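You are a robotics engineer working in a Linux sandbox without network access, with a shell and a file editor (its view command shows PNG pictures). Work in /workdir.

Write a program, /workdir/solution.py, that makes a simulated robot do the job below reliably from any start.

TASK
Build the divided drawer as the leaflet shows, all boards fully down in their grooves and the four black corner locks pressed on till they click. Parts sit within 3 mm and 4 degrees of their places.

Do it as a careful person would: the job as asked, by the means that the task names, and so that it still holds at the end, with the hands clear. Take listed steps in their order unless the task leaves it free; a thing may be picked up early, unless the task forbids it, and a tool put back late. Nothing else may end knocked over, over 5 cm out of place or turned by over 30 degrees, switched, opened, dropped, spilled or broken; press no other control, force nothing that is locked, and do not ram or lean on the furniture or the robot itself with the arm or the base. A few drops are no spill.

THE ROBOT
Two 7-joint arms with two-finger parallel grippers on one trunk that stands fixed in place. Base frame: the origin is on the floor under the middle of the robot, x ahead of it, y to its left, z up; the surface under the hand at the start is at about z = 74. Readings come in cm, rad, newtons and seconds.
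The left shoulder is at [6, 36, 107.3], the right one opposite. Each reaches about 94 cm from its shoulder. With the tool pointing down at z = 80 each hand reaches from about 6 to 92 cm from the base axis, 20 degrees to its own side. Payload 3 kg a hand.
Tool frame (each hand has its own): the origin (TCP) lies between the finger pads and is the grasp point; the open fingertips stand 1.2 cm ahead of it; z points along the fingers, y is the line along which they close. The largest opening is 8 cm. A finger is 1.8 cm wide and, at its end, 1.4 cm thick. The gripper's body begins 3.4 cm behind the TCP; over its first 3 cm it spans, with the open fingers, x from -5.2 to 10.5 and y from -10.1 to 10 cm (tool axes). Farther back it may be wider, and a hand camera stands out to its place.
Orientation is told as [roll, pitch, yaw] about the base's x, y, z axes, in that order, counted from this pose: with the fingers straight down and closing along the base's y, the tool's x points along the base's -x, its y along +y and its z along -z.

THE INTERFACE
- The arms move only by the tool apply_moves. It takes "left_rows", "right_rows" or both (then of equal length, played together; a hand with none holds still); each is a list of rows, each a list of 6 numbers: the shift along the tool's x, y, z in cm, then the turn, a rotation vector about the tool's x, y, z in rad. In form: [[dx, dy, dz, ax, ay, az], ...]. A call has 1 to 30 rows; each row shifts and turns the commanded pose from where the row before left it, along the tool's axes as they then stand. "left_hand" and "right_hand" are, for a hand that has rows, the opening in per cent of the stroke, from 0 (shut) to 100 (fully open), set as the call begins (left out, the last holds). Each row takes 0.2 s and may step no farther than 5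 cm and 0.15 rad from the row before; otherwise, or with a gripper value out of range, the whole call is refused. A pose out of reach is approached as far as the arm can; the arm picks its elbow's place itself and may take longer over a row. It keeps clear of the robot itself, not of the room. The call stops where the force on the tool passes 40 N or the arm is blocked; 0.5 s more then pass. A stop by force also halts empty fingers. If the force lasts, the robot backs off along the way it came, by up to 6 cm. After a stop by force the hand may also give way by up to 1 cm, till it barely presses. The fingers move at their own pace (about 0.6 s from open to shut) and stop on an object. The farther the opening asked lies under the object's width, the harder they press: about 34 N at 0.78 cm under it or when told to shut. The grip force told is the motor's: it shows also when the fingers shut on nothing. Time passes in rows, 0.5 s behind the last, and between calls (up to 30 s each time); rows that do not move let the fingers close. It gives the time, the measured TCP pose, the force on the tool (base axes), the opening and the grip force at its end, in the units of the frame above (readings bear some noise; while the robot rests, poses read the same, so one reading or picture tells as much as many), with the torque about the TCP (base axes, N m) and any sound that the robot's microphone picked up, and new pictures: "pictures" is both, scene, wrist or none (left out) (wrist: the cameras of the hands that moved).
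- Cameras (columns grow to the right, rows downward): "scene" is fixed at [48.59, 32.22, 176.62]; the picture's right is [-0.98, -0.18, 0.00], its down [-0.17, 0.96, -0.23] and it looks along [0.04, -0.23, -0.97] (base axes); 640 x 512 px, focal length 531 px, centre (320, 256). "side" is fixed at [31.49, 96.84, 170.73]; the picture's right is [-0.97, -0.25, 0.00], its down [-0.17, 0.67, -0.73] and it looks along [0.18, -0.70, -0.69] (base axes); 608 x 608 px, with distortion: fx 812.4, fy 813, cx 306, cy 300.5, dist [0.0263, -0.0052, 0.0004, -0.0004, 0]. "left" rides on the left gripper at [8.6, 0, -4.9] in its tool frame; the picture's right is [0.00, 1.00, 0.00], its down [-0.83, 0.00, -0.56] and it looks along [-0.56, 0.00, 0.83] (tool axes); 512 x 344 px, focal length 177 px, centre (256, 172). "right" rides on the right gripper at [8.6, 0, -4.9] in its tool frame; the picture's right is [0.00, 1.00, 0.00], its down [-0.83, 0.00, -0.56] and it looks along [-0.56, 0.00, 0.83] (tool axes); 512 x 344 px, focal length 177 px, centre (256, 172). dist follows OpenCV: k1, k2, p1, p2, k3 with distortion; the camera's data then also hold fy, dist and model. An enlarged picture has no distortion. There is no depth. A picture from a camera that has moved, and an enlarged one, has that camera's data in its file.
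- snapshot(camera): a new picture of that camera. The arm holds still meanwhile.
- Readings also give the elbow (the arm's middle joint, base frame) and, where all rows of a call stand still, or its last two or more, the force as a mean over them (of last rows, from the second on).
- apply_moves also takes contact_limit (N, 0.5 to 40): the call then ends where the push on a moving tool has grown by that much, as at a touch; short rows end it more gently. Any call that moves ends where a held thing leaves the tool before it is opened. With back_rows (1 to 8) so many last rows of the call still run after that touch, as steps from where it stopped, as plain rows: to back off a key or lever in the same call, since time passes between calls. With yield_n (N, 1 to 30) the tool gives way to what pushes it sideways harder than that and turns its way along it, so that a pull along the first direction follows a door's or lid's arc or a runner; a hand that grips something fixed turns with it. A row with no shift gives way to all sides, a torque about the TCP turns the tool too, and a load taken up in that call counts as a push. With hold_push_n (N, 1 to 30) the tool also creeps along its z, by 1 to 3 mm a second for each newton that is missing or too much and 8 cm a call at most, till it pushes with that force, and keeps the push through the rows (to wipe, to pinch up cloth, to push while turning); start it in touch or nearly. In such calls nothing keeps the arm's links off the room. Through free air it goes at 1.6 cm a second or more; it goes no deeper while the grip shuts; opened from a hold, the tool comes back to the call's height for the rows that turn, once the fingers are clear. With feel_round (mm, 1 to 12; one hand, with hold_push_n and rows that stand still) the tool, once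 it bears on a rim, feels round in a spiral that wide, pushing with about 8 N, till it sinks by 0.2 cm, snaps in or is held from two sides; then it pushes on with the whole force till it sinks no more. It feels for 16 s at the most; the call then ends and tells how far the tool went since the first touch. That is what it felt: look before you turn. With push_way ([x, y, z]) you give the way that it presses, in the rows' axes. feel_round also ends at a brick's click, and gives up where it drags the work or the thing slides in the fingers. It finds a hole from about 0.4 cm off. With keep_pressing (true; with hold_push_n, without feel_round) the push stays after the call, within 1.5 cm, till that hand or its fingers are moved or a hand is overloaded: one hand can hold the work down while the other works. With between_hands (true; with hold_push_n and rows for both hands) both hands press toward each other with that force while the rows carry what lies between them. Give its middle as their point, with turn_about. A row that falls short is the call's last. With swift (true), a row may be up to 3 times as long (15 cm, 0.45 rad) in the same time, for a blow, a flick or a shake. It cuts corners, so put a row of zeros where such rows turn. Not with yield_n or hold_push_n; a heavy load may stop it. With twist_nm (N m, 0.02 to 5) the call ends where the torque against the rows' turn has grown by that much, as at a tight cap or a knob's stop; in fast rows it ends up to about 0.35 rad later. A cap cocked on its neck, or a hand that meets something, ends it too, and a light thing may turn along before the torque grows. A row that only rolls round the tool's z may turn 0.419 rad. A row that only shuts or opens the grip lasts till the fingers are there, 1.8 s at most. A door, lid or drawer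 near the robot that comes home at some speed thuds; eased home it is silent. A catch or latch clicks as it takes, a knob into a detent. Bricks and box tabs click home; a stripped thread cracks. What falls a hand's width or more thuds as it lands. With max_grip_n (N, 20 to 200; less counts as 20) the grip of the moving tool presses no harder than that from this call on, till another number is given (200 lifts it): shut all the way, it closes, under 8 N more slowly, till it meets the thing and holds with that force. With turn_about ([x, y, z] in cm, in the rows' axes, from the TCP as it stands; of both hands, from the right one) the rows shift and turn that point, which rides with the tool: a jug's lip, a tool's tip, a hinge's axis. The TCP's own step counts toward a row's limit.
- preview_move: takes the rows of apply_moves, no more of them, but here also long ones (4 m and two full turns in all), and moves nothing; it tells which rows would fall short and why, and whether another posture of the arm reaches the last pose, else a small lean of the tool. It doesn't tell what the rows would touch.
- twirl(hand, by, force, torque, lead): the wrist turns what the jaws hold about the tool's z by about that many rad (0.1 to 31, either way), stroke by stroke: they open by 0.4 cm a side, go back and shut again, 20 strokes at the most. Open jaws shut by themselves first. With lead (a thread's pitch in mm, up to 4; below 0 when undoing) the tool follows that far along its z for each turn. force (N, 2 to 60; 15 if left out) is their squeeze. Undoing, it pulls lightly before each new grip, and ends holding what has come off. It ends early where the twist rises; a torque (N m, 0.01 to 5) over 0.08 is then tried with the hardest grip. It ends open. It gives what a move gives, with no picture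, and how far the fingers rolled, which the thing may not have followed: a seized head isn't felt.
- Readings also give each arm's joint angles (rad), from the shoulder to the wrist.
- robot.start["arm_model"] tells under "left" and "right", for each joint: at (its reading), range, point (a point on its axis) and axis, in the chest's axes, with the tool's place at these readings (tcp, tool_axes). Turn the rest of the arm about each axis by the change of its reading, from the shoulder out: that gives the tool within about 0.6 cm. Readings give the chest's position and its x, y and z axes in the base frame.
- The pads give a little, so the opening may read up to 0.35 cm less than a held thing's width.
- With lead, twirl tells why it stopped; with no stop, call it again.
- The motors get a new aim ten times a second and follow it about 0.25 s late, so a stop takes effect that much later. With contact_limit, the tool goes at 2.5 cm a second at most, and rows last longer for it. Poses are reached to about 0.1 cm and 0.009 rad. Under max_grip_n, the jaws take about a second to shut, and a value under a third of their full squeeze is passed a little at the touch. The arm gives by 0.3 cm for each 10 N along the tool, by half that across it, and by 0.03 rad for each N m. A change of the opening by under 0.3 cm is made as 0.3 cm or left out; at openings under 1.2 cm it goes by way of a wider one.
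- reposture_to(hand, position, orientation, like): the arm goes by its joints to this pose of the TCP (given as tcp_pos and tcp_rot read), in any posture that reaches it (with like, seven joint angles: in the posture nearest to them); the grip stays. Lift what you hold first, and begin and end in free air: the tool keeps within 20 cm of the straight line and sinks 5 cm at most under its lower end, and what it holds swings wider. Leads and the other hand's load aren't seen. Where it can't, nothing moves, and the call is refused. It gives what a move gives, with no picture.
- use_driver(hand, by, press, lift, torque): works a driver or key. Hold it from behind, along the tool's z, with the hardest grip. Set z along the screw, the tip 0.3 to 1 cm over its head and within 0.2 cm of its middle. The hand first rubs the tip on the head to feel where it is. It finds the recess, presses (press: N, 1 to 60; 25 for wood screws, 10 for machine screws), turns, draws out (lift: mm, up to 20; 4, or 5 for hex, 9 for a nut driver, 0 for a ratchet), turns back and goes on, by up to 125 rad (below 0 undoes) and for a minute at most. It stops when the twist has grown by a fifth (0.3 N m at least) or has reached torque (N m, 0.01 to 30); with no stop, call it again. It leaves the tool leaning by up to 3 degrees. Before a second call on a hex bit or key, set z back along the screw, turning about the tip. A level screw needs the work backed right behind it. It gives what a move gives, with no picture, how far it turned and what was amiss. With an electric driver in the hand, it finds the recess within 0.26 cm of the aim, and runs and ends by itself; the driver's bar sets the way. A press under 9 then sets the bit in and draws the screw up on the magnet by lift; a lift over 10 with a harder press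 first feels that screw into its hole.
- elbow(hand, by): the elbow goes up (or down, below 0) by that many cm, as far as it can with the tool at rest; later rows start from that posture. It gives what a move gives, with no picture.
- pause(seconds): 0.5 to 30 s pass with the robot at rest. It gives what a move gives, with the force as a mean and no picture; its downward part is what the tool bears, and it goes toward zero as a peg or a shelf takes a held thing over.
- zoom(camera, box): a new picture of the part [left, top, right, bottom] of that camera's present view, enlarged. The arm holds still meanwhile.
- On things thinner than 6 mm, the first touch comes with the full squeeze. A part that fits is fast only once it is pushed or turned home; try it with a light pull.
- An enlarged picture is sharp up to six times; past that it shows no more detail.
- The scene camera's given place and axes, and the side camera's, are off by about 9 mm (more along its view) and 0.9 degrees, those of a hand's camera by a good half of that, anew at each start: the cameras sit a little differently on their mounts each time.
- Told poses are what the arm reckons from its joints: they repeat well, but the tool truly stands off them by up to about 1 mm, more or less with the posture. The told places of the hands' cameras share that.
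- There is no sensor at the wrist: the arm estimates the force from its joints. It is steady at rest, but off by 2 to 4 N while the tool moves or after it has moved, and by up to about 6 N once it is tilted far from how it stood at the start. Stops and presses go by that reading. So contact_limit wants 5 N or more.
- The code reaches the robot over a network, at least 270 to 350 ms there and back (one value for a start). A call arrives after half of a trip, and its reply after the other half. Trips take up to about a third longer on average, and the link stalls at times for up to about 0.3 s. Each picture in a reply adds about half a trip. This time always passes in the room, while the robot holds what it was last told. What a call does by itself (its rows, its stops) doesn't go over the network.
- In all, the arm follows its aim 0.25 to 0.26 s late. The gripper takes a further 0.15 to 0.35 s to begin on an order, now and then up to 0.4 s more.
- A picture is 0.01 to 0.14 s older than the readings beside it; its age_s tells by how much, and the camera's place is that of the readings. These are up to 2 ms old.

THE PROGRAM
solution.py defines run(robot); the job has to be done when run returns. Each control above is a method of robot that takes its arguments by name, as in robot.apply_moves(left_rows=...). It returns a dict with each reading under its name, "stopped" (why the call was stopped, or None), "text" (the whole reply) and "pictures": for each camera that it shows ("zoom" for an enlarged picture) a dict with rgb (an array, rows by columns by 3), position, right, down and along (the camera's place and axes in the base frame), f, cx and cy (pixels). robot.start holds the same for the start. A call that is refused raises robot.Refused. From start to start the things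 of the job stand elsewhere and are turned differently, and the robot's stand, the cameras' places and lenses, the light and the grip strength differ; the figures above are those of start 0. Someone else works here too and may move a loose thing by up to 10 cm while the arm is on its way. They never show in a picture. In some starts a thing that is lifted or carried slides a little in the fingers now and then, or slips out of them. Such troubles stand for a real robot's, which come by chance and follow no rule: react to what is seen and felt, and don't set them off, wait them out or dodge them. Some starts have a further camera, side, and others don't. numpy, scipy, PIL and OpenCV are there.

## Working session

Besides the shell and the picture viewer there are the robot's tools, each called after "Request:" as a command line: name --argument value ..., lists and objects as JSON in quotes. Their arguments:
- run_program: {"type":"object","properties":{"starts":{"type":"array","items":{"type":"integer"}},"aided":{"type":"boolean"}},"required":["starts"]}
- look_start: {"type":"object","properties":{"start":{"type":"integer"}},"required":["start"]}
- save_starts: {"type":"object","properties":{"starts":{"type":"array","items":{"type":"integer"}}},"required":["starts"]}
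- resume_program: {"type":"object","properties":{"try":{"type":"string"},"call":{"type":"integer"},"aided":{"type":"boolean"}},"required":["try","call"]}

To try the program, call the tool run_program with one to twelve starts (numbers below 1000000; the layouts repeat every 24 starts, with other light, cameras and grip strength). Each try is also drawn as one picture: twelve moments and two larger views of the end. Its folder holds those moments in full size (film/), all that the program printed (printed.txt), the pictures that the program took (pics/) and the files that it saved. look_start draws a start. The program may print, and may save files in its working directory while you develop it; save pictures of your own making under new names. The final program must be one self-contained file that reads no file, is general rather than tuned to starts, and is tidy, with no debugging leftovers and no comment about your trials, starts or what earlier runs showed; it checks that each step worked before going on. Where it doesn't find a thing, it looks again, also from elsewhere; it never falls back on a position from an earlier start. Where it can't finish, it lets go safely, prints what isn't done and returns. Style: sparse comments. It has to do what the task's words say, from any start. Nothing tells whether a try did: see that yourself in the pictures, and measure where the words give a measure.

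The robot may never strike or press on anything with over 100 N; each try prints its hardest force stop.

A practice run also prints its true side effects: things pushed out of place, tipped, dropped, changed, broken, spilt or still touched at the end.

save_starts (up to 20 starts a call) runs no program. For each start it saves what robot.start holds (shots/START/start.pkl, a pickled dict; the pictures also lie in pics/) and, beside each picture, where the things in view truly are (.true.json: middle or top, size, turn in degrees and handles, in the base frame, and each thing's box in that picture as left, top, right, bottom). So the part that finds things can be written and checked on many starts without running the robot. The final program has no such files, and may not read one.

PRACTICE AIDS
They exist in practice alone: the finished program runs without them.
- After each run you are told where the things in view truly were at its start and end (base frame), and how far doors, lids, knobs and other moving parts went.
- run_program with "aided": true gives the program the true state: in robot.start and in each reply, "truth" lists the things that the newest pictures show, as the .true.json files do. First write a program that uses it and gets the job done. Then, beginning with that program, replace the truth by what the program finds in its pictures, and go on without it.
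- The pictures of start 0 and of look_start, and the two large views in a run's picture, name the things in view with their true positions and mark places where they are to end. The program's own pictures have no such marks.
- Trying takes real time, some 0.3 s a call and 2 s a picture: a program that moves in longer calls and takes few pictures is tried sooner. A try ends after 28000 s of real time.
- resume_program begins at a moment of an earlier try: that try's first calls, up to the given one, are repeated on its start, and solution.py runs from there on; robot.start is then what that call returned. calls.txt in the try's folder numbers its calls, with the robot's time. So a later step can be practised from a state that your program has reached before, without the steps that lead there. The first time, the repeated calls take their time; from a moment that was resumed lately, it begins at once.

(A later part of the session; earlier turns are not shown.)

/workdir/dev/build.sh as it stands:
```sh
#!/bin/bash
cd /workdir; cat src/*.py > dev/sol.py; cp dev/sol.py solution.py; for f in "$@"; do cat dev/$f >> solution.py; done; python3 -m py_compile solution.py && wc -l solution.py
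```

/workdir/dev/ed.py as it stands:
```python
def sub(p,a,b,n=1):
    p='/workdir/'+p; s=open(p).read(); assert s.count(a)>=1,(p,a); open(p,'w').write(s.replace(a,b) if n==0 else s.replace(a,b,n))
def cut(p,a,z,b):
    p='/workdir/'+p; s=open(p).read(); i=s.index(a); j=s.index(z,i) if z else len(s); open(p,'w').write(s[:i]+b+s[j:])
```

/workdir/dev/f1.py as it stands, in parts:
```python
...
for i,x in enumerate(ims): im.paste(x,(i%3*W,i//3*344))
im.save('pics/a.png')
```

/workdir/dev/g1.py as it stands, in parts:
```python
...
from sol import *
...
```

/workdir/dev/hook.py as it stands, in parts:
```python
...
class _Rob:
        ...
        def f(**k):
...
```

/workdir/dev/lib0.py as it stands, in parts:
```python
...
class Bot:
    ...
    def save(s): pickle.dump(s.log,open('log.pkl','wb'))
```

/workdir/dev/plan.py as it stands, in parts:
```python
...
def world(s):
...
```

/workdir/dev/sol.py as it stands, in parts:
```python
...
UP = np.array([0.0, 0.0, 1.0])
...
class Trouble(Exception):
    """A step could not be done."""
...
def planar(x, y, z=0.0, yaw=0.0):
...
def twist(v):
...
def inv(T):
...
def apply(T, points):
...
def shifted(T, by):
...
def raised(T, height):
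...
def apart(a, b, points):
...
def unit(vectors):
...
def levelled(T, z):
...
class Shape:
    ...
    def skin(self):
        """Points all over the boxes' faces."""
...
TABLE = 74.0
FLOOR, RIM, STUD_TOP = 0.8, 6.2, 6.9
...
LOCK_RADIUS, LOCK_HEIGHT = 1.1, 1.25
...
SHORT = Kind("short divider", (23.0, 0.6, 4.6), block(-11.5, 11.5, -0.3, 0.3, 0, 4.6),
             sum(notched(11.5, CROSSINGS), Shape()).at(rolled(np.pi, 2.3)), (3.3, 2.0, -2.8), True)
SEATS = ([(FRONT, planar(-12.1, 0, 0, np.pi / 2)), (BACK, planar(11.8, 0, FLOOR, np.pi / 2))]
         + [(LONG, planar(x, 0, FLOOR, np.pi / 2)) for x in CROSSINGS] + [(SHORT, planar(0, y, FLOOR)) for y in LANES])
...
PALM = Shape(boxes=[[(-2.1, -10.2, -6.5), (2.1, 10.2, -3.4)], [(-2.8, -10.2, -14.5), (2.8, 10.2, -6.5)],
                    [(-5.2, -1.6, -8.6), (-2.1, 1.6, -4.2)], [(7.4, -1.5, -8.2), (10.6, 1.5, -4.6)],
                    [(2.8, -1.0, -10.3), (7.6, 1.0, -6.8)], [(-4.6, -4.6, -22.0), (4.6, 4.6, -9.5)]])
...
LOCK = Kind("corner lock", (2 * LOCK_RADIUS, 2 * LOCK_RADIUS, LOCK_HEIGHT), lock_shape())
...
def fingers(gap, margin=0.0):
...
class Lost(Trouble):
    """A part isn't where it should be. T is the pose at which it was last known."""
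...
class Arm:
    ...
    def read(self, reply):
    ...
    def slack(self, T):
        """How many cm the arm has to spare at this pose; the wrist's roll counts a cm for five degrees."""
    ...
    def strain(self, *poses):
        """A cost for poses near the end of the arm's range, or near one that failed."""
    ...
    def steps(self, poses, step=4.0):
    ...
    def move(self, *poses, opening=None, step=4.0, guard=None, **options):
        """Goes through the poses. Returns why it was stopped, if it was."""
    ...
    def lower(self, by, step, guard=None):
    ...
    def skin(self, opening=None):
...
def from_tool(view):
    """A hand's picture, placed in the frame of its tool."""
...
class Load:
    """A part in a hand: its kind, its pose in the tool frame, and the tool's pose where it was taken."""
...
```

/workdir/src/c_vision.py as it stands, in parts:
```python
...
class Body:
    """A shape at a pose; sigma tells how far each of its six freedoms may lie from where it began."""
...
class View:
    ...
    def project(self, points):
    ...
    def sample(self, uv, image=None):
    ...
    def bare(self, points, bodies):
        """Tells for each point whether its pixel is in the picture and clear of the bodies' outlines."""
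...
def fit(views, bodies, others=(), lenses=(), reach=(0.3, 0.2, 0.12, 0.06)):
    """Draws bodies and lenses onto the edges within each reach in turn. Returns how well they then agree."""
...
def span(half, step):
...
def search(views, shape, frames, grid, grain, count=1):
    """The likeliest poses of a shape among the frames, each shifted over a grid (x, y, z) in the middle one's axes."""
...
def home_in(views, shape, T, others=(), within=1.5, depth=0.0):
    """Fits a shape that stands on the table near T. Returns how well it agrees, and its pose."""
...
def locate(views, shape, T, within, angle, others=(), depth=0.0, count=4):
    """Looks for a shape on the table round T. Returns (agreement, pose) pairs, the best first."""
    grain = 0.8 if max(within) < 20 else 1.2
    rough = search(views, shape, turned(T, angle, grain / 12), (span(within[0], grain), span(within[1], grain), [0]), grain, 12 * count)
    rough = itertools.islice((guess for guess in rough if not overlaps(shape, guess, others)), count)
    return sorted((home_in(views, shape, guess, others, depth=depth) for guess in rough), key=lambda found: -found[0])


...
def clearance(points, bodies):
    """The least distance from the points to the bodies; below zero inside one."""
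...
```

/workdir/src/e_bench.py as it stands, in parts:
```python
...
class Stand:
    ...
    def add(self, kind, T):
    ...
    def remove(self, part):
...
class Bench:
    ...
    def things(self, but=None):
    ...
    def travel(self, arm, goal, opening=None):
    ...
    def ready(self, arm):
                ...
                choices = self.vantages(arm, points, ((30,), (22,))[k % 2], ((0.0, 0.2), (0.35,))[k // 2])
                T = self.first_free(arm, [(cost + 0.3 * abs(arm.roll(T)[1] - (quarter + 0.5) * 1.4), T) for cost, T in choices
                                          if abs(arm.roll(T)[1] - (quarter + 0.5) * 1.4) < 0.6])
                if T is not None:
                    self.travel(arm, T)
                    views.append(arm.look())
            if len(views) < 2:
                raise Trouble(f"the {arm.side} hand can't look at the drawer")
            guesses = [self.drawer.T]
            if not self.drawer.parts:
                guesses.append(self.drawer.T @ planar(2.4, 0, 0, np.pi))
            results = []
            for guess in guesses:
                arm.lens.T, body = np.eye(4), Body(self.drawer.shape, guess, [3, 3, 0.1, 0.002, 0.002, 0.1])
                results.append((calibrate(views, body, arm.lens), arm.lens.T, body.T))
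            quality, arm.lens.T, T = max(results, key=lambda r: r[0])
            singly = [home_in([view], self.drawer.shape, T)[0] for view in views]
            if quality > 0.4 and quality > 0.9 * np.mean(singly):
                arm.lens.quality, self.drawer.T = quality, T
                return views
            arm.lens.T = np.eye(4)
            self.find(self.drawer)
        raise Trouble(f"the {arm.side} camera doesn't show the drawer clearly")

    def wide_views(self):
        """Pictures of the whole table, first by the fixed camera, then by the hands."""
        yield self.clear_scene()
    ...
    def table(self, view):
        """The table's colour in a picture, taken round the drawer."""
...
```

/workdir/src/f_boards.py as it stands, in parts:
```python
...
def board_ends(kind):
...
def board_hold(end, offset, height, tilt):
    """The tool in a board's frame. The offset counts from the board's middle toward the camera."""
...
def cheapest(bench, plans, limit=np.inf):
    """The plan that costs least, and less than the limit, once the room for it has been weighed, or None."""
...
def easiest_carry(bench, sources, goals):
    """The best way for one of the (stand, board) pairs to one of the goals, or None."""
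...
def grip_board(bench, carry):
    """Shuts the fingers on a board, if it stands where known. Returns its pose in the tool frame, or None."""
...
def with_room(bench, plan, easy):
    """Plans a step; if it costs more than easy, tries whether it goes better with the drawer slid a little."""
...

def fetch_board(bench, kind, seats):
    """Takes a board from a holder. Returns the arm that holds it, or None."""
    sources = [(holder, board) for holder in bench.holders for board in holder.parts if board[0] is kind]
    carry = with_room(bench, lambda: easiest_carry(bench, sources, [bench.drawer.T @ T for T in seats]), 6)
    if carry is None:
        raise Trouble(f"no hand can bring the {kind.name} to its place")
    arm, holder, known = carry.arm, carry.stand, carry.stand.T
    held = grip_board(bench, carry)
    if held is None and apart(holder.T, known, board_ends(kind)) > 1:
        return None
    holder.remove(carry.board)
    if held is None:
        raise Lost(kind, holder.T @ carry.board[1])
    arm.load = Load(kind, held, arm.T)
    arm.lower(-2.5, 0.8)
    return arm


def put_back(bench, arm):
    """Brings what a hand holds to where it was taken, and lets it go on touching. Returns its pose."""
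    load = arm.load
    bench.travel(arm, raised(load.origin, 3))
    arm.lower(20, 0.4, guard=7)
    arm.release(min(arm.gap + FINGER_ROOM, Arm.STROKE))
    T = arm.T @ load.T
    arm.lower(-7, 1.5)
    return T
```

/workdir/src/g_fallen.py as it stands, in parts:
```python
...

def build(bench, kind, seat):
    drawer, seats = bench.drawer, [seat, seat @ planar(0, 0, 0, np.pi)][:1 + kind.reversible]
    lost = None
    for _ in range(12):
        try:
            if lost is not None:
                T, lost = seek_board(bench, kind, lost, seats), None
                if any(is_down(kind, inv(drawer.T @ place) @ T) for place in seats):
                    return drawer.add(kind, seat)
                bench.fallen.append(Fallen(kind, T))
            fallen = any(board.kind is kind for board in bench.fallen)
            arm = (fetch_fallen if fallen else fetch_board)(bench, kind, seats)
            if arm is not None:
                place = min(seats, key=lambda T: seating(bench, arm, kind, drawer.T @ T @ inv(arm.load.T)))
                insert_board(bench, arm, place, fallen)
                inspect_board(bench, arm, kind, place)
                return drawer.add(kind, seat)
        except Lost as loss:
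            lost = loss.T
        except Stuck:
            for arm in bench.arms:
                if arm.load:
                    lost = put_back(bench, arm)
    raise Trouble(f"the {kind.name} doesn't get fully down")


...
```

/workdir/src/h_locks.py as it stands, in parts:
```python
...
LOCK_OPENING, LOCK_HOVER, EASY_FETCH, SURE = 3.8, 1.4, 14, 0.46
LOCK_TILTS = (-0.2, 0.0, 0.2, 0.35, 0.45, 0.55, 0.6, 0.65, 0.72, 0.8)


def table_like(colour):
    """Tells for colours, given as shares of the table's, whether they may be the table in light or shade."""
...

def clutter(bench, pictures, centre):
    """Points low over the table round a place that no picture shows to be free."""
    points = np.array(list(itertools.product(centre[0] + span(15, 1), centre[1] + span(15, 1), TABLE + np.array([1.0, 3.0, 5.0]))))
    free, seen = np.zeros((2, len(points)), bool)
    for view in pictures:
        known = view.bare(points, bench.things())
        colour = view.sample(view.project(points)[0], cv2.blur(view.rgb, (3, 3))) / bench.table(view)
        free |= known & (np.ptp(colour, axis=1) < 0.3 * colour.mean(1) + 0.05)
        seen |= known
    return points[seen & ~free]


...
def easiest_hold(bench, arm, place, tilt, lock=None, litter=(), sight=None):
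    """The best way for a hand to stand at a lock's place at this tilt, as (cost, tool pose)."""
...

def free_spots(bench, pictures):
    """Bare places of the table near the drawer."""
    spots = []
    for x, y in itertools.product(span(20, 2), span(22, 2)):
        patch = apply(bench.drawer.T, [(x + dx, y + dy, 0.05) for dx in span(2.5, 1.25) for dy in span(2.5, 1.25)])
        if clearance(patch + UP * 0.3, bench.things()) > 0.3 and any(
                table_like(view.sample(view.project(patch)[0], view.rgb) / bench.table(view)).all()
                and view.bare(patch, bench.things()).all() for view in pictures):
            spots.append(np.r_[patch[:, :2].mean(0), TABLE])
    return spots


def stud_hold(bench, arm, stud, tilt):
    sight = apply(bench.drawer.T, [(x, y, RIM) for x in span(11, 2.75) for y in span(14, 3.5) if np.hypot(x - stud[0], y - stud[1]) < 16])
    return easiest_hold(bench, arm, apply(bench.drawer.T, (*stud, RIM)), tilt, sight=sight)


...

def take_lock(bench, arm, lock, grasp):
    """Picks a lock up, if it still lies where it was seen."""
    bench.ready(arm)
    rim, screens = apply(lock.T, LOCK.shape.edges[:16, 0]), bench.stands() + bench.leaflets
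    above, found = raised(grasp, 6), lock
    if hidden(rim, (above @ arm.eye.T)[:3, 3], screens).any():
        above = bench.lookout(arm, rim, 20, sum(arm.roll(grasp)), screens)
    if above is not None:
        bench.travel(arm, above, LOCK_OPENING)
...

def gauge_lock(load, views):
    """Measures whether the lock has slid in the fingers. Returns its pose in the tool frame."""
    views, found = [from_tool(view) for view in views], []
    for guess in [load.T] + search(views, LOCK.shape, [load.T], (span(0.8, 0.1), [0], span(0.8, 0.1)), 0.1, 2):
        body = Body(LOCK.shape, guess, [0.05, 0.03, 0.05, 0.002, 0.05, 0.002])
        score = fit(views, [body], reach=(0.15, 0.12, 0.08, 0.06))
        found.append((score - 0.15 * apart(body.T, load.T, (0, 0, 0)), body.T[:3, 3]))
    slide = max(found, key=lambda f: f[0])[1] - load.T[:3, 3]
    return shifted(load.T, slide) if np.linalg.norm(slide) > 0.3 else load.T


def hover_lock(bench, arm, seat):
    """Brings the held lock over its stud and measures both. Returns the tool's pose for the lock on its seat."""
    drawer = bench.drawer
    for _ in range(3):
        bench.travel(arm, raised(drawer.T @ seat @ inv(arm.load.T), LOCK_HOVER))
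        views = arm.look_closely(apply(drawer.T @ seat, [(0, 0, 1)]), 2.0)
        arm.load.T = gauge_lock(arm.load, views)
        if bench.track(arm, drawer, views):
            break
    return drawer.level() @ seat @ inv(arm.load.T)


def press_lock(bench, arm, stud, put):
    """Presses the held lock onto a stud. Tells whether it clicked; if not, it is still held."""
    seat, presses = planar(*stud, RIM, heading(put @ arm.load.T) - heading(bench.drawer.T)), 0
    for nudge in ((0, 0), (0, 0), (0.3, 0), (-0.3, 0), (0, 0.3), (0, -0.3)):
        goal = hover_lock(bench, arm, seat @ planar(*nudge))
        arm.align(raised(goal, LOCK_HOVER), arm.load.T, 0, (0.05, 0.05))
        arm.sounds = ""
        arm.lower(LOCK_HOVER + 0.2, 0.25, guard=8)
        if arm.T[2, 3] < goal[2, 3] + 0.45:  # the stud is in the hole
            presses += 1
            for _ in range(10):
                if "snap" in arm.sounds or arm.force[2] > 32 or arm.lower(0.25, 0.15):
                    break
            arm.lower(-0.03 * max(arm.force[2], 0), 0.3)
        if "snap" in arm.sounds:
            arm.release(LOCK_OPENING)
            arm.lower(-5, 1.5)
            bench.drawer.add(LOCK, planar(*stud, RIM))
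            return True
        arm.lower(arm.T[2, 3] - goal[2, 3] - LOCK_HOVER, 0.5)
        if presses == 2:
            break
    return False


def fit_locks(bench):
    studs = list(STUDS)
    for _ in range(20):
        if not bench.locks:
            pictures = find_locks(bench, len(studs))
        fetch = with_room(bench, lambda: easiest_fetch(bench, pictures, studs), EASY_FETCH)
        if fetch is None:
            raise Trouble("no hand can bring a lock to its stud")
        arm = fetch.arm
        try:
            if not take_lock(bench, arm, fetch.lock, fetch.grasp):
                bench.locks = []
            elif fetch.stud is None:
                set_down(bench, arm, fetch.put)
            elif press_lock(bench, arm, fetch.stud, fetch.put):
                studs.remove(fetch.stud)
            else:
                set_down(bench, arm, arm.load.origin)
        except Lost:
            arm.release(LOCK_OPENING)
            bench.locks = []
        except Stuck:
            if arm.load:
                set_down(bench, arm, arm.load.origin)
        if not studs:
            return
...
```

View /workdir/runs/029_start84/film.png

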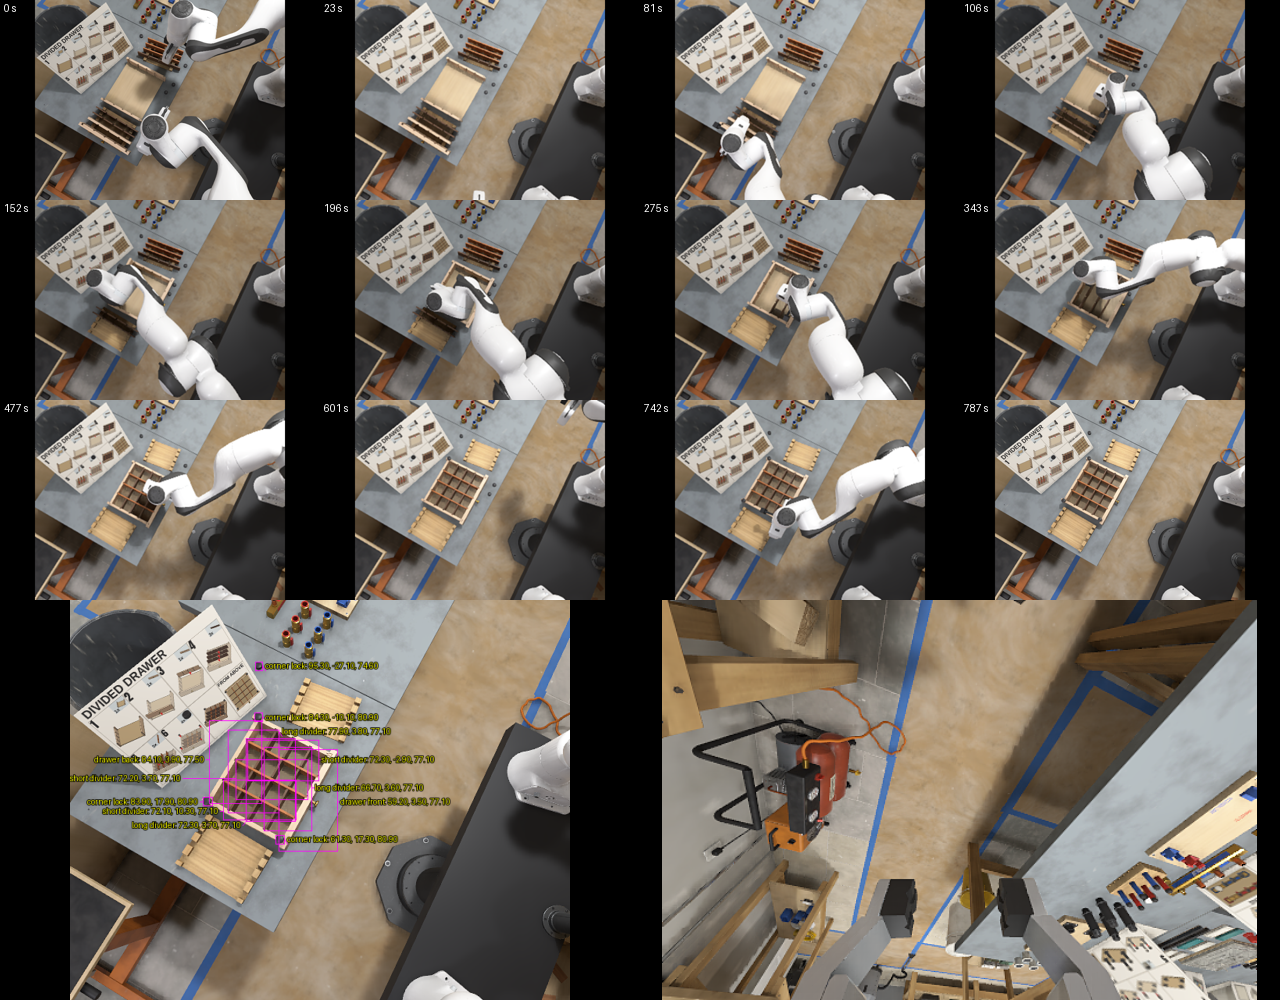

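```bash
cd /workdir && cp -r src dev/src_029 && cat > /tmp/e.py <<'E'
exec(open('/workdir/dev/ed.py').read())
# A: wider searches
sub('src/c_vision.py','''    return sorted((home_in(views, shape, guess, others, depth=depth) for guess in rough), key=lambda found: -found[0])''',
'''    return sorted((home_in(views, shape, guess, others, 2 * grain, depth) for guess in rough), key=lambda found: -found[0])''')
sub('src/e_bench.py','''            guesses = [self.drawer.T]
            if not self.drawer.parts:
                guesses.append(self.drawer.T @ planar(2.4, 0, 0, np.pi))
''','''            arm.lens.T = np.eye(4)
            found = [f for view in views for f in locate([view], self.drawer.shape, self.drawer.T, (11, 11), 0.3, depth=1.2, count=2)]
            guesses = [levelled(max(found, key=lambda f: f[0])[1], TABLE)]
            if not self.drawer.parts:
                guesses.append(guesses[0] @ planar(2.4, 0, 0, np.pi))
''')
# B: lock gauge and search pattern
cut('src/h_locks.py','def gauge_lock(','def hover_lock(','''def gauge_lock(load, views):
    """Measures whether the lock has slid up or down in the fingers. Returns its pose in the tool frame."""
    views, found = [from_tool(view) for view in views], []
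    for guess in [load.T] + search(views, LOCK.shape, [load.T], ([0], [0], span(0.8, 0.1)), 0.1, 2):
        body = Body(LOCK.shape, guess, [0.02, 0.03, 0.1, 0.002, 0.02, 0.002])
        score = fit(views, [body], reach=(0.15, 0.12, 0.08, 0.06))
        found.append((score - 0.15 * apart(body.T, load.T, (0, 0, 0)), (inv(load.T) @ body.T)[2, 3]))
    slide = max(found)[1]
    return load.T @ planar(0, 0, slide) if abs(slide) > 0.25 else load.T


''')
sub('src/h_locks.py','''    for nudge in ((0, 0), (0, 0), (0.3, 0), (-0.3, 0), (0, 0.3), (0, -0.3)):''','''    for nudge in NUDGES:''')
sub('src/h_locks.py','''0.72, 0.8)
''','''0.72, 0.8)
NUDGES = ((0, 0), (-0.17, 0), (0.17, 0), (-0.1, 0.17), (-0.1, -0.17), (-0.35, 0), (0.1, 0.17), (0.1, -0.17), (0.35, 0))
''')
# C: sweeping
cut('src/f_boards.py','def fetch_board(','def put_back(','''def take_board(bench, carry):
    """Draws a board out of its stand. Returns the arm that holds it, or None if the stand has moved."""
    arm, stand, (kind, slot), known = carry.arm, carry.stand, carry.board, carry.stand.T
    held = grip_board(bench, carry)
    if held is None and apart(stand.T, known, board_ends(kind)) > 1:
        return None
    stand.remove(carry.board)
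    if held is None:
        raise Lost(kind, stand.T @ slot)
    arm.load = Load(kind, held, arm.T)
    arm.lower(-RIM if stand is bench.drawer else -2.5, 0.8)
    return arm


def fetch_board(bench, kind, seats):
    sources = [(holder, board) for holder in bench.holders for board in holder.parts if board[0] is kind]
    carry = with_room(bench, lambda: easiest_carry(bench, sources, [bench.drawer.T @ T for T in seats]), 6)
    if carry is None:
        raise Trouble(f"no hand can bring the {kind.name} to its place")
    return take_board(bench, carry)


''')
sub('src/g_fallen.py','def build(bench, kind, seat):\n','def build(bench, kind, seat, fetch=fetch_board):\n    """Seats a board, and sees to it wherever it may fall."""\n')
sub('src/g_fallen.py','(fetch_fallen if fallen else fetch_board)','(fetch_fallen if fallen else fetch)')
sub('src/h_locks.py','''def clutter(bench, pictures, centre):''','''def clutter(bench, pictures, centre, within=15):''')
sub('src/h_locks.py','''    points = np.array(list(itertools.product(centre[0] + span(15, 1), centre[1] + span(15, 1), TABLE + np.array([1.0, 3.0, 5.0]))))
''','''    points = centre + np.array(list(itertools.product(span(within, 1), span(within, 1), (1, 3, 5))))
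''')
cut('src/h_locks.py','def free_spots(','def stud_hold(','''def is_free(bench, pictures, place, within):
    patch = place + [(x, y, 0.05) for x in span(within, within / 2) for y in span(within, within / 2)]
    return clearance(patch + UP * 0.3, bench.things()) > 0.3 and any(
        table_like(view.sample(view.project(patch)[0], view.rgb) / bench.table(view)).all()
        and view.bare(patch, bench.things()).all() for view in pictures)


def free_spots(bench, pictures):
    """Bare places of the table near the drawer."""
    places = apply(levelled(bench.drawer.T, TABLE), list(itertools.product(span(20, 2), span(22, 2), [0])))
    return [place for place in places if is_free(bench, pictures, place, 2.5)]


''')
sub('src/h_locks.py','''def take_lock(''','''class Sweep(Carry):
    """A way to draw a lock nearer with the far end of a divider from the drawer."""

    def __init__(self, arm, drawer, board, hold, cost, start, stroke, litter):
        super().__init__(arm, drawer, board, hold, start @ planar(0, 0, 0, np.pi * (hold[0, 3] > 0)), cost)
        self.stroke, self.litter = stroke, litter
        self.cost += arm.strain(shifted(self.put, stroke))

    def weigh_room(self, bench):
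        super().weigh_room(bench)
        for T in self.arm.steps([self.put, shifted(self.put, self.stroke)], 3.0) if np.isfinite(self.cost) else ():
            room = min(self.arm.room(T, PALM.skin(), bench.things()), clearance(self.litter, [Body(PALM, T)]))
            self.cost += max(0, 1.5 - room) if room > 0.3 else np.inf

    def carry_out(self, bench, kind, seats):
        arm = take_board(bench, self)
        if arm is not None:
            bench.travel(arm, raised(self.put @ inv(self.hold) @ inv(arm.load.T), 2))
            if not arm.lower(2, 0.4, guard=7):
                arm.move(shifted(arm.T, self.stroke), step=0.5, guard=10)
            arm.lower(-2, 1.0)
        return arm


def strokes(bench, pictures, lock, litter):
    """The ways in which a divider's end at +x can push a lock to a handier place, as (cost, first pose, stroke)."""
    def awkward(place):
        far = min(np.linalg.norm(arm.shoulder - place) for arm in bench.arms)
        return max(0, far - 88) + 2 * (5 - clearance([place + 5.5 * UP], bench.things(lock)))

    place, rest = lock.T[:3, 3] * (1, 1, 0) + TABLE * UP, bench.things(lock)
    for bearing, length in itertools.product(np.arange(24) * np.pi / 12, (3, 6, 9, 12)):
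        push = planar(*place, bearing)
        goal = apply(push, (length, 0, 0))
        if awkward(goal) > awkward(place) - 1 or not is_free(bench, pictures, goal, 1.0):
            continue
        for side, beyond in itertools.product((-1, 1), (1.2, 2.5)):
            start = push @ planar(-LOCK_RADIUS - 1, side * (beyond - SHORT.length / 2), 0.4, side * np.pi / 2)
            stroke = push[:3, 0] * (length + 0.7)
            way = [shifted(start, share * stroke) for share in np.linspace(0, 1, length // 2 + 2)]
            room = min(min(clearance(apply(T, SHORT.shape.skin()), rest) for T in way),
                       clearance(litter, [Body(SHORT.shape, T) for T in way]))
            if room > 0.2:
                yield awkward(goal) - awkward(place) + 3 * max(0, 1.2 - room) - beyond / 2, start, stroke


def easiest_sweep(bench, pictures):
    holds = [((offset < -5) + abs(tilt - 0.3) + 1.5 - depth, board_hold(end, offset, SHORT.height - depth, tilt))
             for end, offset, tilt, depth in itertools.product((0, np.pi), (-2.8, -8.4), (0.05, 0.25, 0.45), (1.5, 1.05, 0.6))]
    plans = []
    for lock in bench.locks:
        litter = clutter(bench, pictures, lock.T[:3, 3], 25)
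        for first, start, stroke in strokes(bench, pictures, lock, litter):
            plans += [Sweep(arm, bench.drawer, board, hold, first + second, start, stroke, litter)
                      for arm, (second, hold) in itertools.product(bench.arms, holds)
                      if arm.slack(start @ planar(0, 0, 0, np.pi * (hold[0, 3] > 0)) @ hold) > 0
                      for board in bench.drawer.parts if board[0] is SHORT]
    return cheapest(bench, plans)


def take_lock(''')
sub('src/h_locks.py','''        if fetch is None:
            raise Trouble("no hand can bring a lock to its stud")
''','''        if fetch is None:
            sweep = easiest_sweep(bench, pictures)
            if sweep is None:
                raise Trouble("no hand can bring a lock to its stud")
            build(bench, *sweep.board, sweep.carry_out)
            bench.locks = []
            continue
''')
E
python3 /tmp/e.py && dev/build.sh && python3 dev/g1.py runs/029_start81 | head -3; sed -n '50,60p' dev/plan.py; cat dev/t11.py | head -30
cat > dev/g6.py <<'E'
import sys
exec(open('/workdir/dev/plan.py').read())
def clutter(bench,pictures,centre,within=15): return bench.valves
def is_free(bench,pictures,place,within):
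    p=apply(inv(bench.drawer.home),place)
    return p[0]>-21 and clearance([place+UP*.4],bench.things())>within+.3 and np.linalg.norm((bench.valves-place)[:,:2],axis=1).min()>within+.5
rng=np.random.default_rng(0)
for s in eval(sys.argv[1]):
    b=world(s)
    for kind,seat in SEATS: b.drawer.add(kind,seat)
    for h in b.holders: h.parts=[]; h.shape=h.bare
    d=[min(np.linalg.norm(a.shoulder-l.T[:3,3]) for a in b.arms) for l in b.true_locks]
    print(s,np.round(d))
    for l in b.true_locks:
      if min(np.linalg.norm(a.shoulder-l.T[:3,3]) for a in b.arms)<84: continue
      for k in range(int(sys.argv[2])):
        b.locks=[]
        while 1:
            a=rng.uniform(0,6.28); P=l.T[:3,3]+rng.uniform(6,10)*np.array([np.cos(a),np.sin(a),0])
            if is_free(b,[],P,2): break
        b.locks=[Body(LOCK.shape,planar(*P))]; o=[]; t0=time.time()
        for it in range(4):
            far=min(np.linalg.norm(a.shoulder-b.locks[0].T[:3,3]) for a in b.arms)
            c=min(easiest_hold(b,arm,b.locks[0].T[:3,3],t,b.locks[0],b.valves)[0] for arm in b.arms for t in LOCK_TILTS) if far<95 else np.inf
            o.append(f"{apply(inv(b.drawer.T),b.locks[0].T[:3,3])[:2].round()} d{far:.0f} c{c:.0f}")
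            if np.isfinite(c): break
            w=easiest_sweep(b,[])
            if w is None: o.append('NONE'); break
            o.append(f'sweep {w.arm.side[0]} hold {abs(w.hold[0,3]):.1f} c{w.cost:.1f}')
            b.locks=[Body(LOCK.shape,shifted(b.locks[0].T,w.stroke-.7*unit(w.stroke)))]
        if len(o)>1: print('   ',' | '.join(o),f'{time.time()-t0:.0f}s',flush=True)
E
timeout 550 python3 dev/g6.py "range(24)" 4
```

```text
2329 solution.py
0.76 (47.77,-28.36,75.10,-0.9)
0.67 (50.17,-28.36,75.25,179.1)
0.67 (50.17,-28.40,75.27,179.1)
        else: studs.remove(stud); b.drawer.add(LOCK,planar(*stud,RIM))
    print('   ',' '.join(out),round(time.time()-t0),flush=True)
MAIN="t11.py" in __import__("sys").argv[0]
exec(open('/workdir/dev/lg.py').read())
import json,os
class FB(Bench):
    def __init__(s):
        s.drawer=Stand('drawer',BASE); s.holders=[Stand("holder", holder_shape(*h), [(kind, planar(0, y, SHELF)) for kind, y in h[0]]) for h in HOLDERS]
        s.leaflets,s.locks,s.locked=[],[],[]; s.table_colour=None
def holders(b,s):
    O_,a,T=layout(s)
    for t in T:
        if 'holder' in t['name']:
            h=b.holders['narrow' in t['name']]
            key=[u for u in T if u['name']==('long divider' if 'narrow' in t['name'] else 'drawer front') and np.hypot(*(np.array(u['centre'][:2])-t['centre'][:2]))<9]
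            P=planar(*t['centre'][:2],74,np.radians(t['yaw']+90))
            if key and apply(inv(P),key[0]['centre'])[1]<0: P=P@planar(0,0,0,np.pi)
            h.T=P
if MAIN:
  for s in list(range(24))+[32,36,46,60]+list(range(1000,1008)):
    st=pickle.load(open(f'shots/{s}/start.pkl','rb')); b=FB(); b.drawer.T=true_world(s)[0]; holders(b,s)
    lens=Lens(1,.02); v=View(st['pictures']['scene'],lens)
    q=calibrate([v],Body(BASE,b.drawer.T),lens)
    if q<.3: lens.T=np.eye(4)
    t=time.time(); sp=dark_spots(b,v); dt=time.time()-t
    tr=[t['centre'] for t in json.load(open(f'shots/{s}/pics/000_scene.true.json'))['things'] if t['name']=='corner lock']
    rk=[]
    for c in tr:
        d=np.linalg.norm(sp[:,:2]-c[:2],axis=1); rk.append(int(np.flatnonzero(d<(1.5 if q>.3 else 3))[0]) if (d<(1.5 if q>.3 else 3)).any() else None)
    print(s,round(q,2),len(sp),rk,round(dt,1))
0 [47. 75. 64. 74.]
1 [52. 76. 84. 89.]
2 [47. 76. 74. 72.]
3 [43. 55. 41. 74.]
4 [56. 73. 42. 69.]
5 [52. 72. 44. 49.]
6 [41. 54. 47. 73.]
7 [42. 43. 42. 68.]
8 [69. 95. 64. 95.]
    [ 19. -37.] d103 cinf | sweep l hold 8.4 c5.7 | [ 13. -38.] d99 cinf | sweep l hold 8.4 c10.4 | [  7. -38.] d94 c4 24s
    [ 21. -29.] d101 cinf | NONE 1s
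    [ 15. -37.] d100 cinf | sweep l hold 8.4 c5.0 | [ 12. -37.] d98 cinf | sweep l hold 8.4 c6.2 | [  6. -37.] d93 c3 16s
    [ 15. -31.] d98 cinf | NONE 1s
    [ 13. -33.] d97 cinf | NONE 0s
9 [47. 57. 69. 66.]
10 [51. 46. 75. 71.]
11 [70. 89. 89. 74.]
    [ 30. -19.] d95 cinf | NONE 1s
    [ 13. -17.] d85 cinf | NONE 4s
    [ 26. -24.] d96 cinf | NONE 1s
    [  9. -36.] d97 cinf | NONE 0s
    [  4. -45.] d96 cinf | sweep r hold 2.8 c2.6 | [  5. -39.] d95 c5 1s
    [  7. -43.] d98 cinf | sweep r hold 2.8 c3.9 | [  8. -37.] d97 cinf | NONE 1s
12 [69. 60. 65. 88.]
    [ 24. -30.] d97 cinf | NONE 1s
13 [46. 45. 76. 70.]
14 [43. 49. 42. 43.]
15 [59. 53. 54. 80.]
16 [50. 45. 67. 62.]
17 [63. 63. 92. 73.]
    [  6. -41.] d97 cinf | sweep r hold 8.4 c7.4 | [  4. -35.] d93 c3 1s
    [  4. -42.] d97 cinf | sweep r hold 8.4 c4.7 | [  2. -33.] d90 c4 2s
18 [55. 47. 44. 74.]
19 [41. 50. 66. 70.]
20 [57. 65. 87. 59.]
21 [55. 81. 83. 57.]
22 [61. 62. 78. 92.]
    [ 23. -38.] d96 cinf | NONE 0s
    [ 29. -31.] d101 cinf | NONE 0s
    [ 27. -33.] d99 cinf | NONE 0s
23 [64. 56. 72. 89.]
    [17. -7.] d90 cinf | NONE 1s
```

```bash
cd /workdir && cat > dev/g7.py <<'E'
import sys
src=open('/workdir/dev/g6.py').read(); exec(src[:src.index('rng=')])
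from PIL import Image
ims=[]
for s,x,y in eval(sys.argv[1]):
    b=world(s)
    for kind,seat in SEATS: b.drawer.add(kind,seat)
    for h in b.holders: h.parts=[]; h.shape=h.bare
    P=apply(b.drawer.T,(x,y,0)); P[2]=74; b.locks=[Body(LOCK.shape,planar(*P))]
    st=list(strokes(b,[],b.locks[0],b.valves)); w=easiest_sweep(b,[])
    im=np.full((420,420,3),255,np.uint8); px=lambda p:np.int32(np.c_[210-(np.atleast_2d(p)[:,1]-P[1])*6,180-(np.atleast_2d(p)[:,0]-P[0])*6])
    for t in b.things():
        for box in t.shape.boxes: cv2.polylines(im,[cv2.convexHull(px(apply(t.T,list(itertools.product(*box.T)))))],True,(120,120,120))
    for p in px(b.valves): cv2.circle(im,tuple(map(int,p)),2,(255,0,0),-1)
    for a in b.arms: cv2.circle(im,tuple(map(int,px(a.shoulder)[0])),int(88.6*6),(0,0,255))
    for c,T,k in st: cv2.polylines(im,[px(apply(T,board_ends(SHORT)))],False,(0,200,0))
    if w:
        T=w.put@inv(w.hold)
        for T in (T,shifted(T,w.stroke)): cv2.polylines(im,[px(apply(T,board_ends(SHORT)))],False,(255,0,255),2)
    cv2.putText(im,f'{s} {x} {y} n{len(st)} {w and round(w.cost,1)}',(5,15),0,.5,(0,0,0)); ims.append(im)
while len(ims)%3: ims.append(ims[0]*0)
Image.fromarray(np.vstack([np.hstack(ims[i:i+3]) for i in range(0,len(ims),3)])).save('pics/a.png')
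E
python3 dev/g7.py "[(8,21,-29),(8,13,-33),(11,30,-19),(11,9,-36),(12,24,-30),(22,23,-38),(22,29,-31),(23,17,-7),(11,13,-17)]"
```

```text
(no output)
```

View /workdir/pics/a.png

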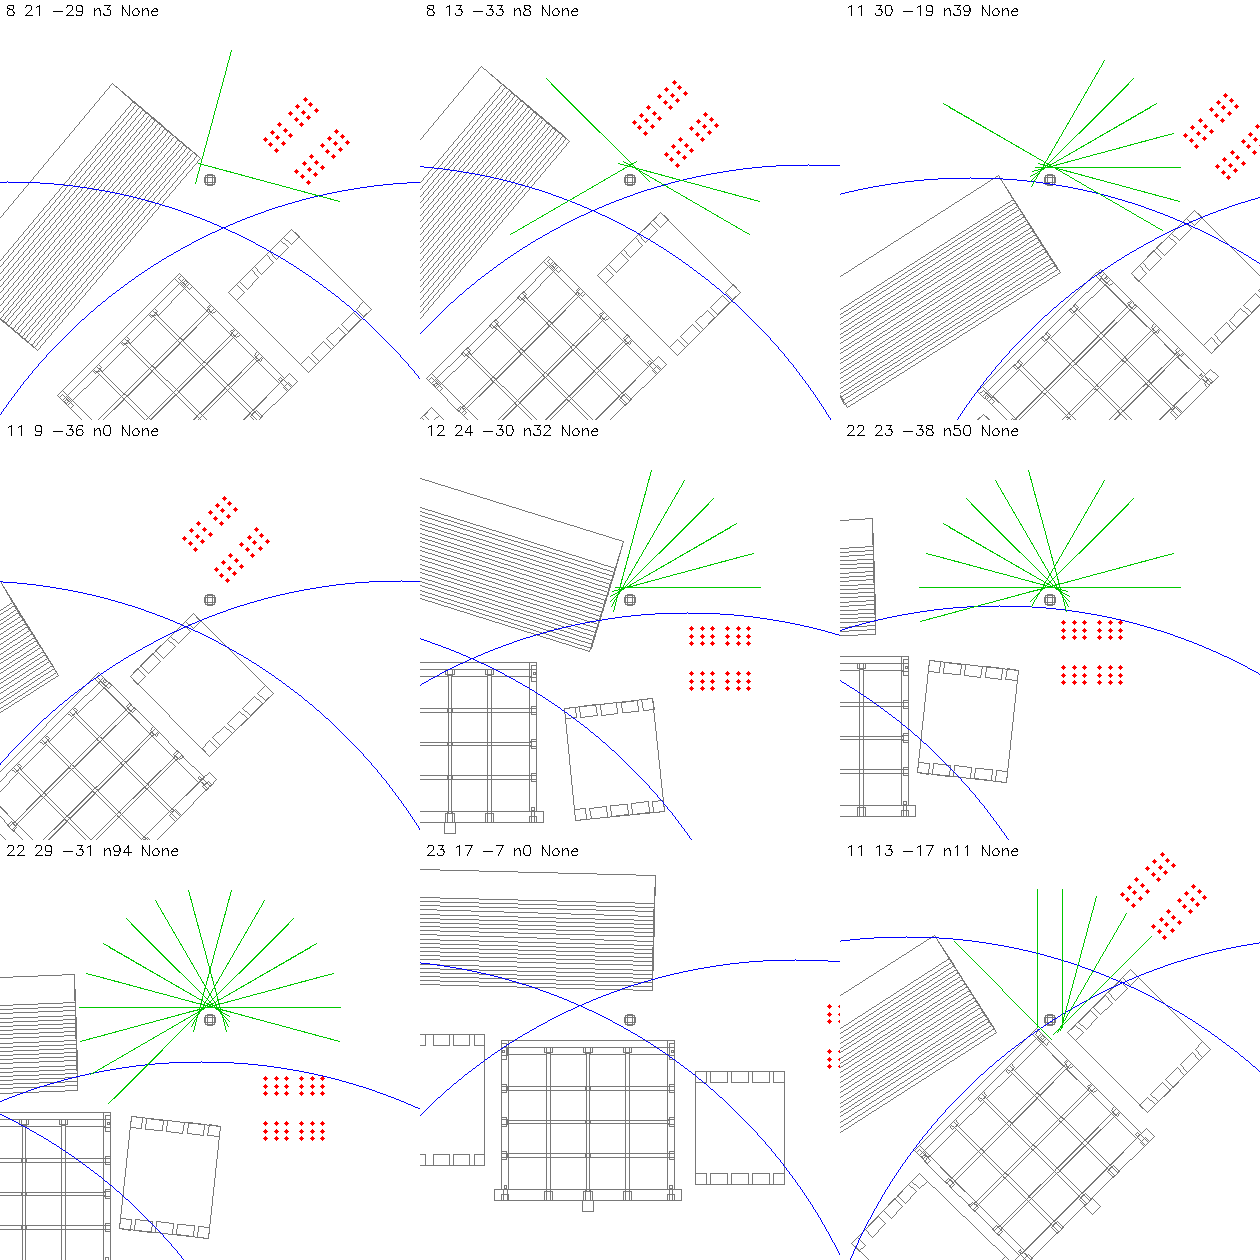

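```bash
cd /workdir && cat > /tmp/e.py <<'E'
exec(open('/workdir/dev/ed.py').read())
sub('src/h_locks.py','''        for side, beyond in itertools.product((-1, 1), (1.2, 2.5)):
            start = push @ planar(-LOCK_RADIUS - 1, side * (beyond - SHORT.length / 2), 0.4, side * np.pi / 2)
''','''        for side, (pitch, beyond) in itertools.product((-1, 1), ((0.1, 2.5), (0.25, 2.0), (0.25, 1.2), (0.42, 1.2))):
            corner = push @ planar(-LOCK_RADIUS - 1, side * beyond, 0.2, side * np.pi / 2)
            start = corner @ twist([0, 0, 0, 0, pitch, 0]) @ planar(-SHORT.length / 2, 0)
''')
E
python3 /tmp/e.py && dev/build.sh && python3 dev/g7.py "[(8,21,-29),(8,13,-33),(11,30,-19),(11,9,-36),(12,24,-30),(22,23,-38),(22,29,-31),(23,17,-7),(11,13,-17)]"
```

```text
2330 solution.py
```

View /workdir/pics/a.png

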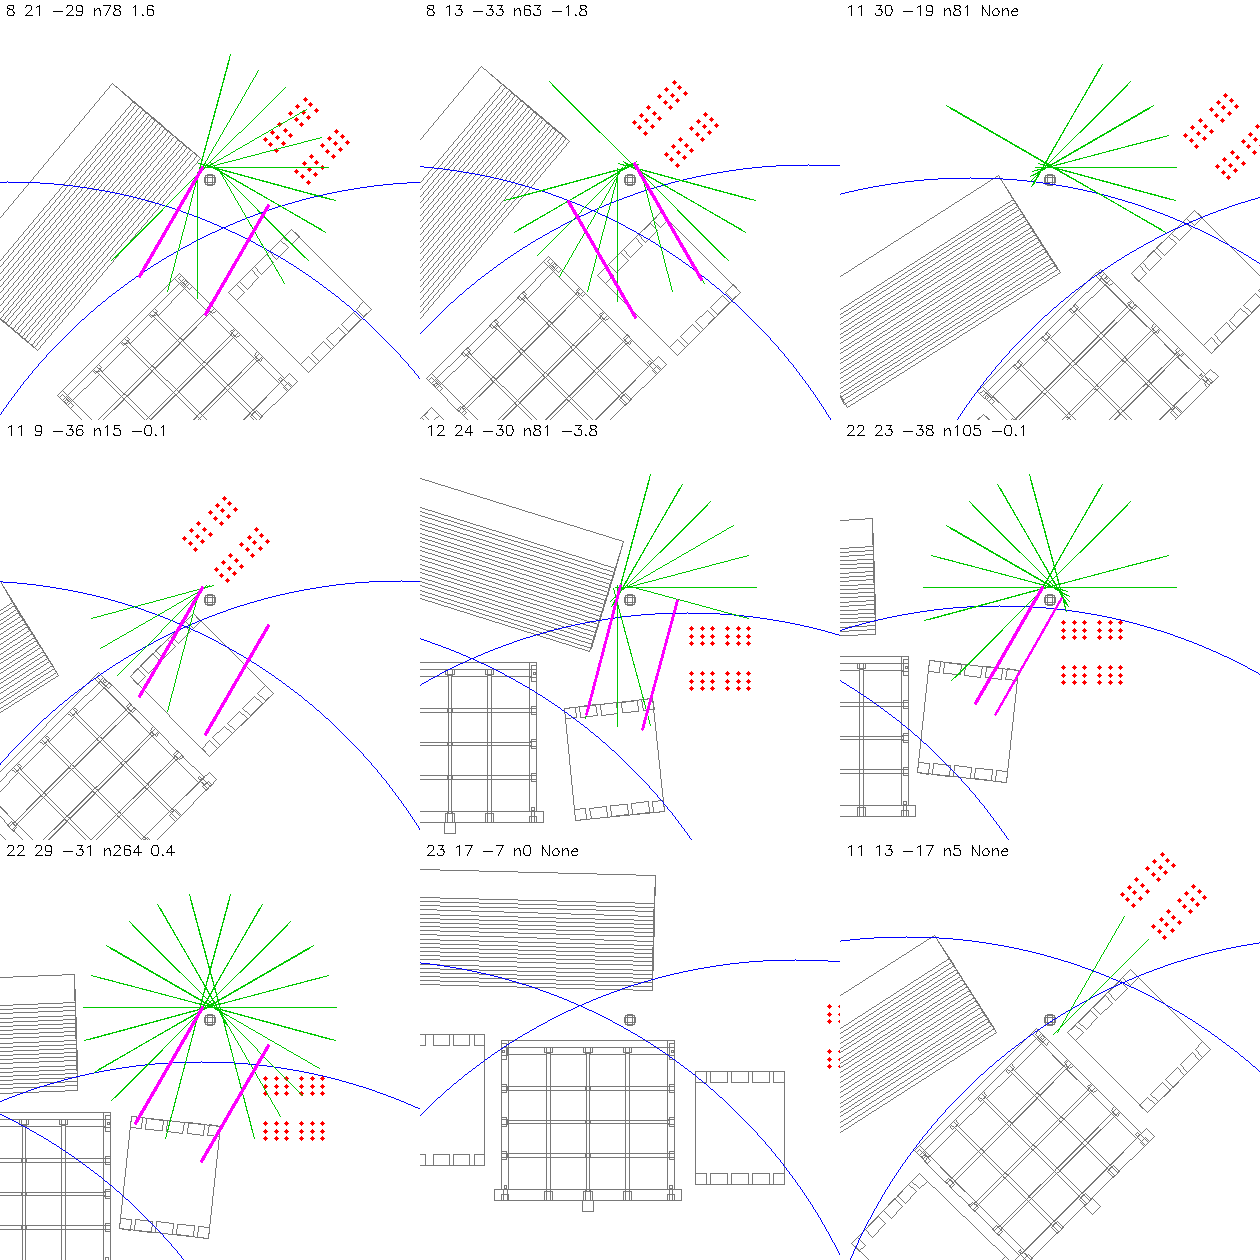

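```bash
cd /workdir && cat > /tmp/e.py <<'E'
exec(open('/workdir/dev/ed.py').read())
sub('src/h_locks.py','''        return max(0, far - 88) + 2 * (5 - clearance([place + 5.5 * UP], bench.things(lock)))
''','''        hand = place + [(6 * np.cos(a), 6 * np.sin(a), 8) for a in np.arange(12) * np.pi / 6]
        return max(0, far - 88) - 2 * clearance([place + 5.5 * UP], bench.things(lock)) - clearance(hand, bench.leaflets)
''')
sub('dev/g6.py',"      if min(np.linalg.norm(a.shoulder-l.T[:3,3]) for a in b.arms)<84: continue\n","")
sub('dev/g6.py',"""            o.append(f"{apply""","""            if far<95 and not np.isfinite(c):
                for pull in (4,2,-2,-4):
                    b.drawer.T=b.drawer.home@planar(-pull,0)
                    if clearance(apply(b.drawer.T,b.drawer.shape.skin()),b.things(b.drawer))>.1 and not np.isfinite(c):
                        c=100+min(easiest_hold(b,arm,b.locks[0].T[:3,3],t,b.locks[0],b.valves)[0] for arm in b.arms for t in LOCK_TILTS)
                b.drawer.T=b.drawer.home.copy()
            o.append(f"{apply""")
sub('dev/g6.py',"    print(s,np.round(d))\n","")
sub('dev/g6.py',"print('   ',' | '","print(s,' | '")
E
python3 /tmp/e.py && dev/build.sh && (timeout 570 python3 dev/g6.py "range(0,12)" 4 > /tmp/a.txt & timeout 570 python3 dev/g6.py "range(12,24)" 4 > /tmp/b.txt; wait; cat /tmp/a.txt /tmp/b.txt)
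```

```text
2331 solution.py
8 [ 15. -35.] d100 cinf | sweep r hold 8.4 c-0.2 | [ 18. -23.] d95 cinf | sweep r hold 8.4 c-0.3 | [ 19. -20.] d93 c10 5s
8 [ 19. -30.] d100 cinf | sweep l hold 8.4 c-1.1 | [  8. -33.] d92 c2 6s
8 [  6. -44.] d97 cinf | sweep r hold 2.8 c-1.5 | [ -4. -50.] d92 c1 1s
8 [  6. -42.] d95 cinf | sweep r hold 8.4 c-3.2 | [ -6. -45.] d88 c0 2s
8 [ 17. -37.] d102 cinf | sweep l hold 8.4 c1.8 | [ 11. -38.] d97 cinf | sweep r hold 8.4 c4.4 | [  2. -40.] d92 c1 5s
8 [ 13. -31.] d96 cinf | sweep r hold 8.4 c-2.4 | [ 16. -19.] d90 c15 3s
11 [ 23. -26.] d97 cinf | sweep l hold 8.4 c3.8 | [ 25. -20.] d93 cinf | sweep l hold 8.4 c0.2 | [ 23. -22.] d94 cinf | NONE 9s
11 [  4. -43.] d95 cinf | sweep r hold 8.4 c-3.9 | [ -8. -46.] d88 c0 2s
12 [ 24. -30.] d97 cinf | sweep r hold 8.4 c-8.7 | [ 21. -39.] d94 c9 2s
17 [ 13. -37.] d101 cinf | sweep r hold 8.4 c8.0 | [ 15. -32.] d100 cinf | sweep r hold 8.4 c2.6 | [  6. -40.] d97 cinf | sweep r hold 8.4 c-0.2 | [ -5. -43.] d90 c0 3s
17 [  7. -41.] d98 cinf | NONE 0s
17 [ 13. -31.] d98 cinf | sweep r hold 8.4 c4.0 | [ 16. -20.] d95 cinf | sweep l hold 8.4 c9.6 | [ 13. -20.] d94 cinf | NONE 15s
22 [ 24. -41.] d97 cinf | sweep r hold 8.4 c1.8 | [ 22. -43.] d96 cinf | NONE 1s
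22 [ 27. -39.] d100 cinf | sweep r hold 8.4 c1.4 | [ 26. -42.] d99 cinf | sweep r hold 8.4 c3.2 | [ 23. -44.] d97 cinf | NONE 3s
```

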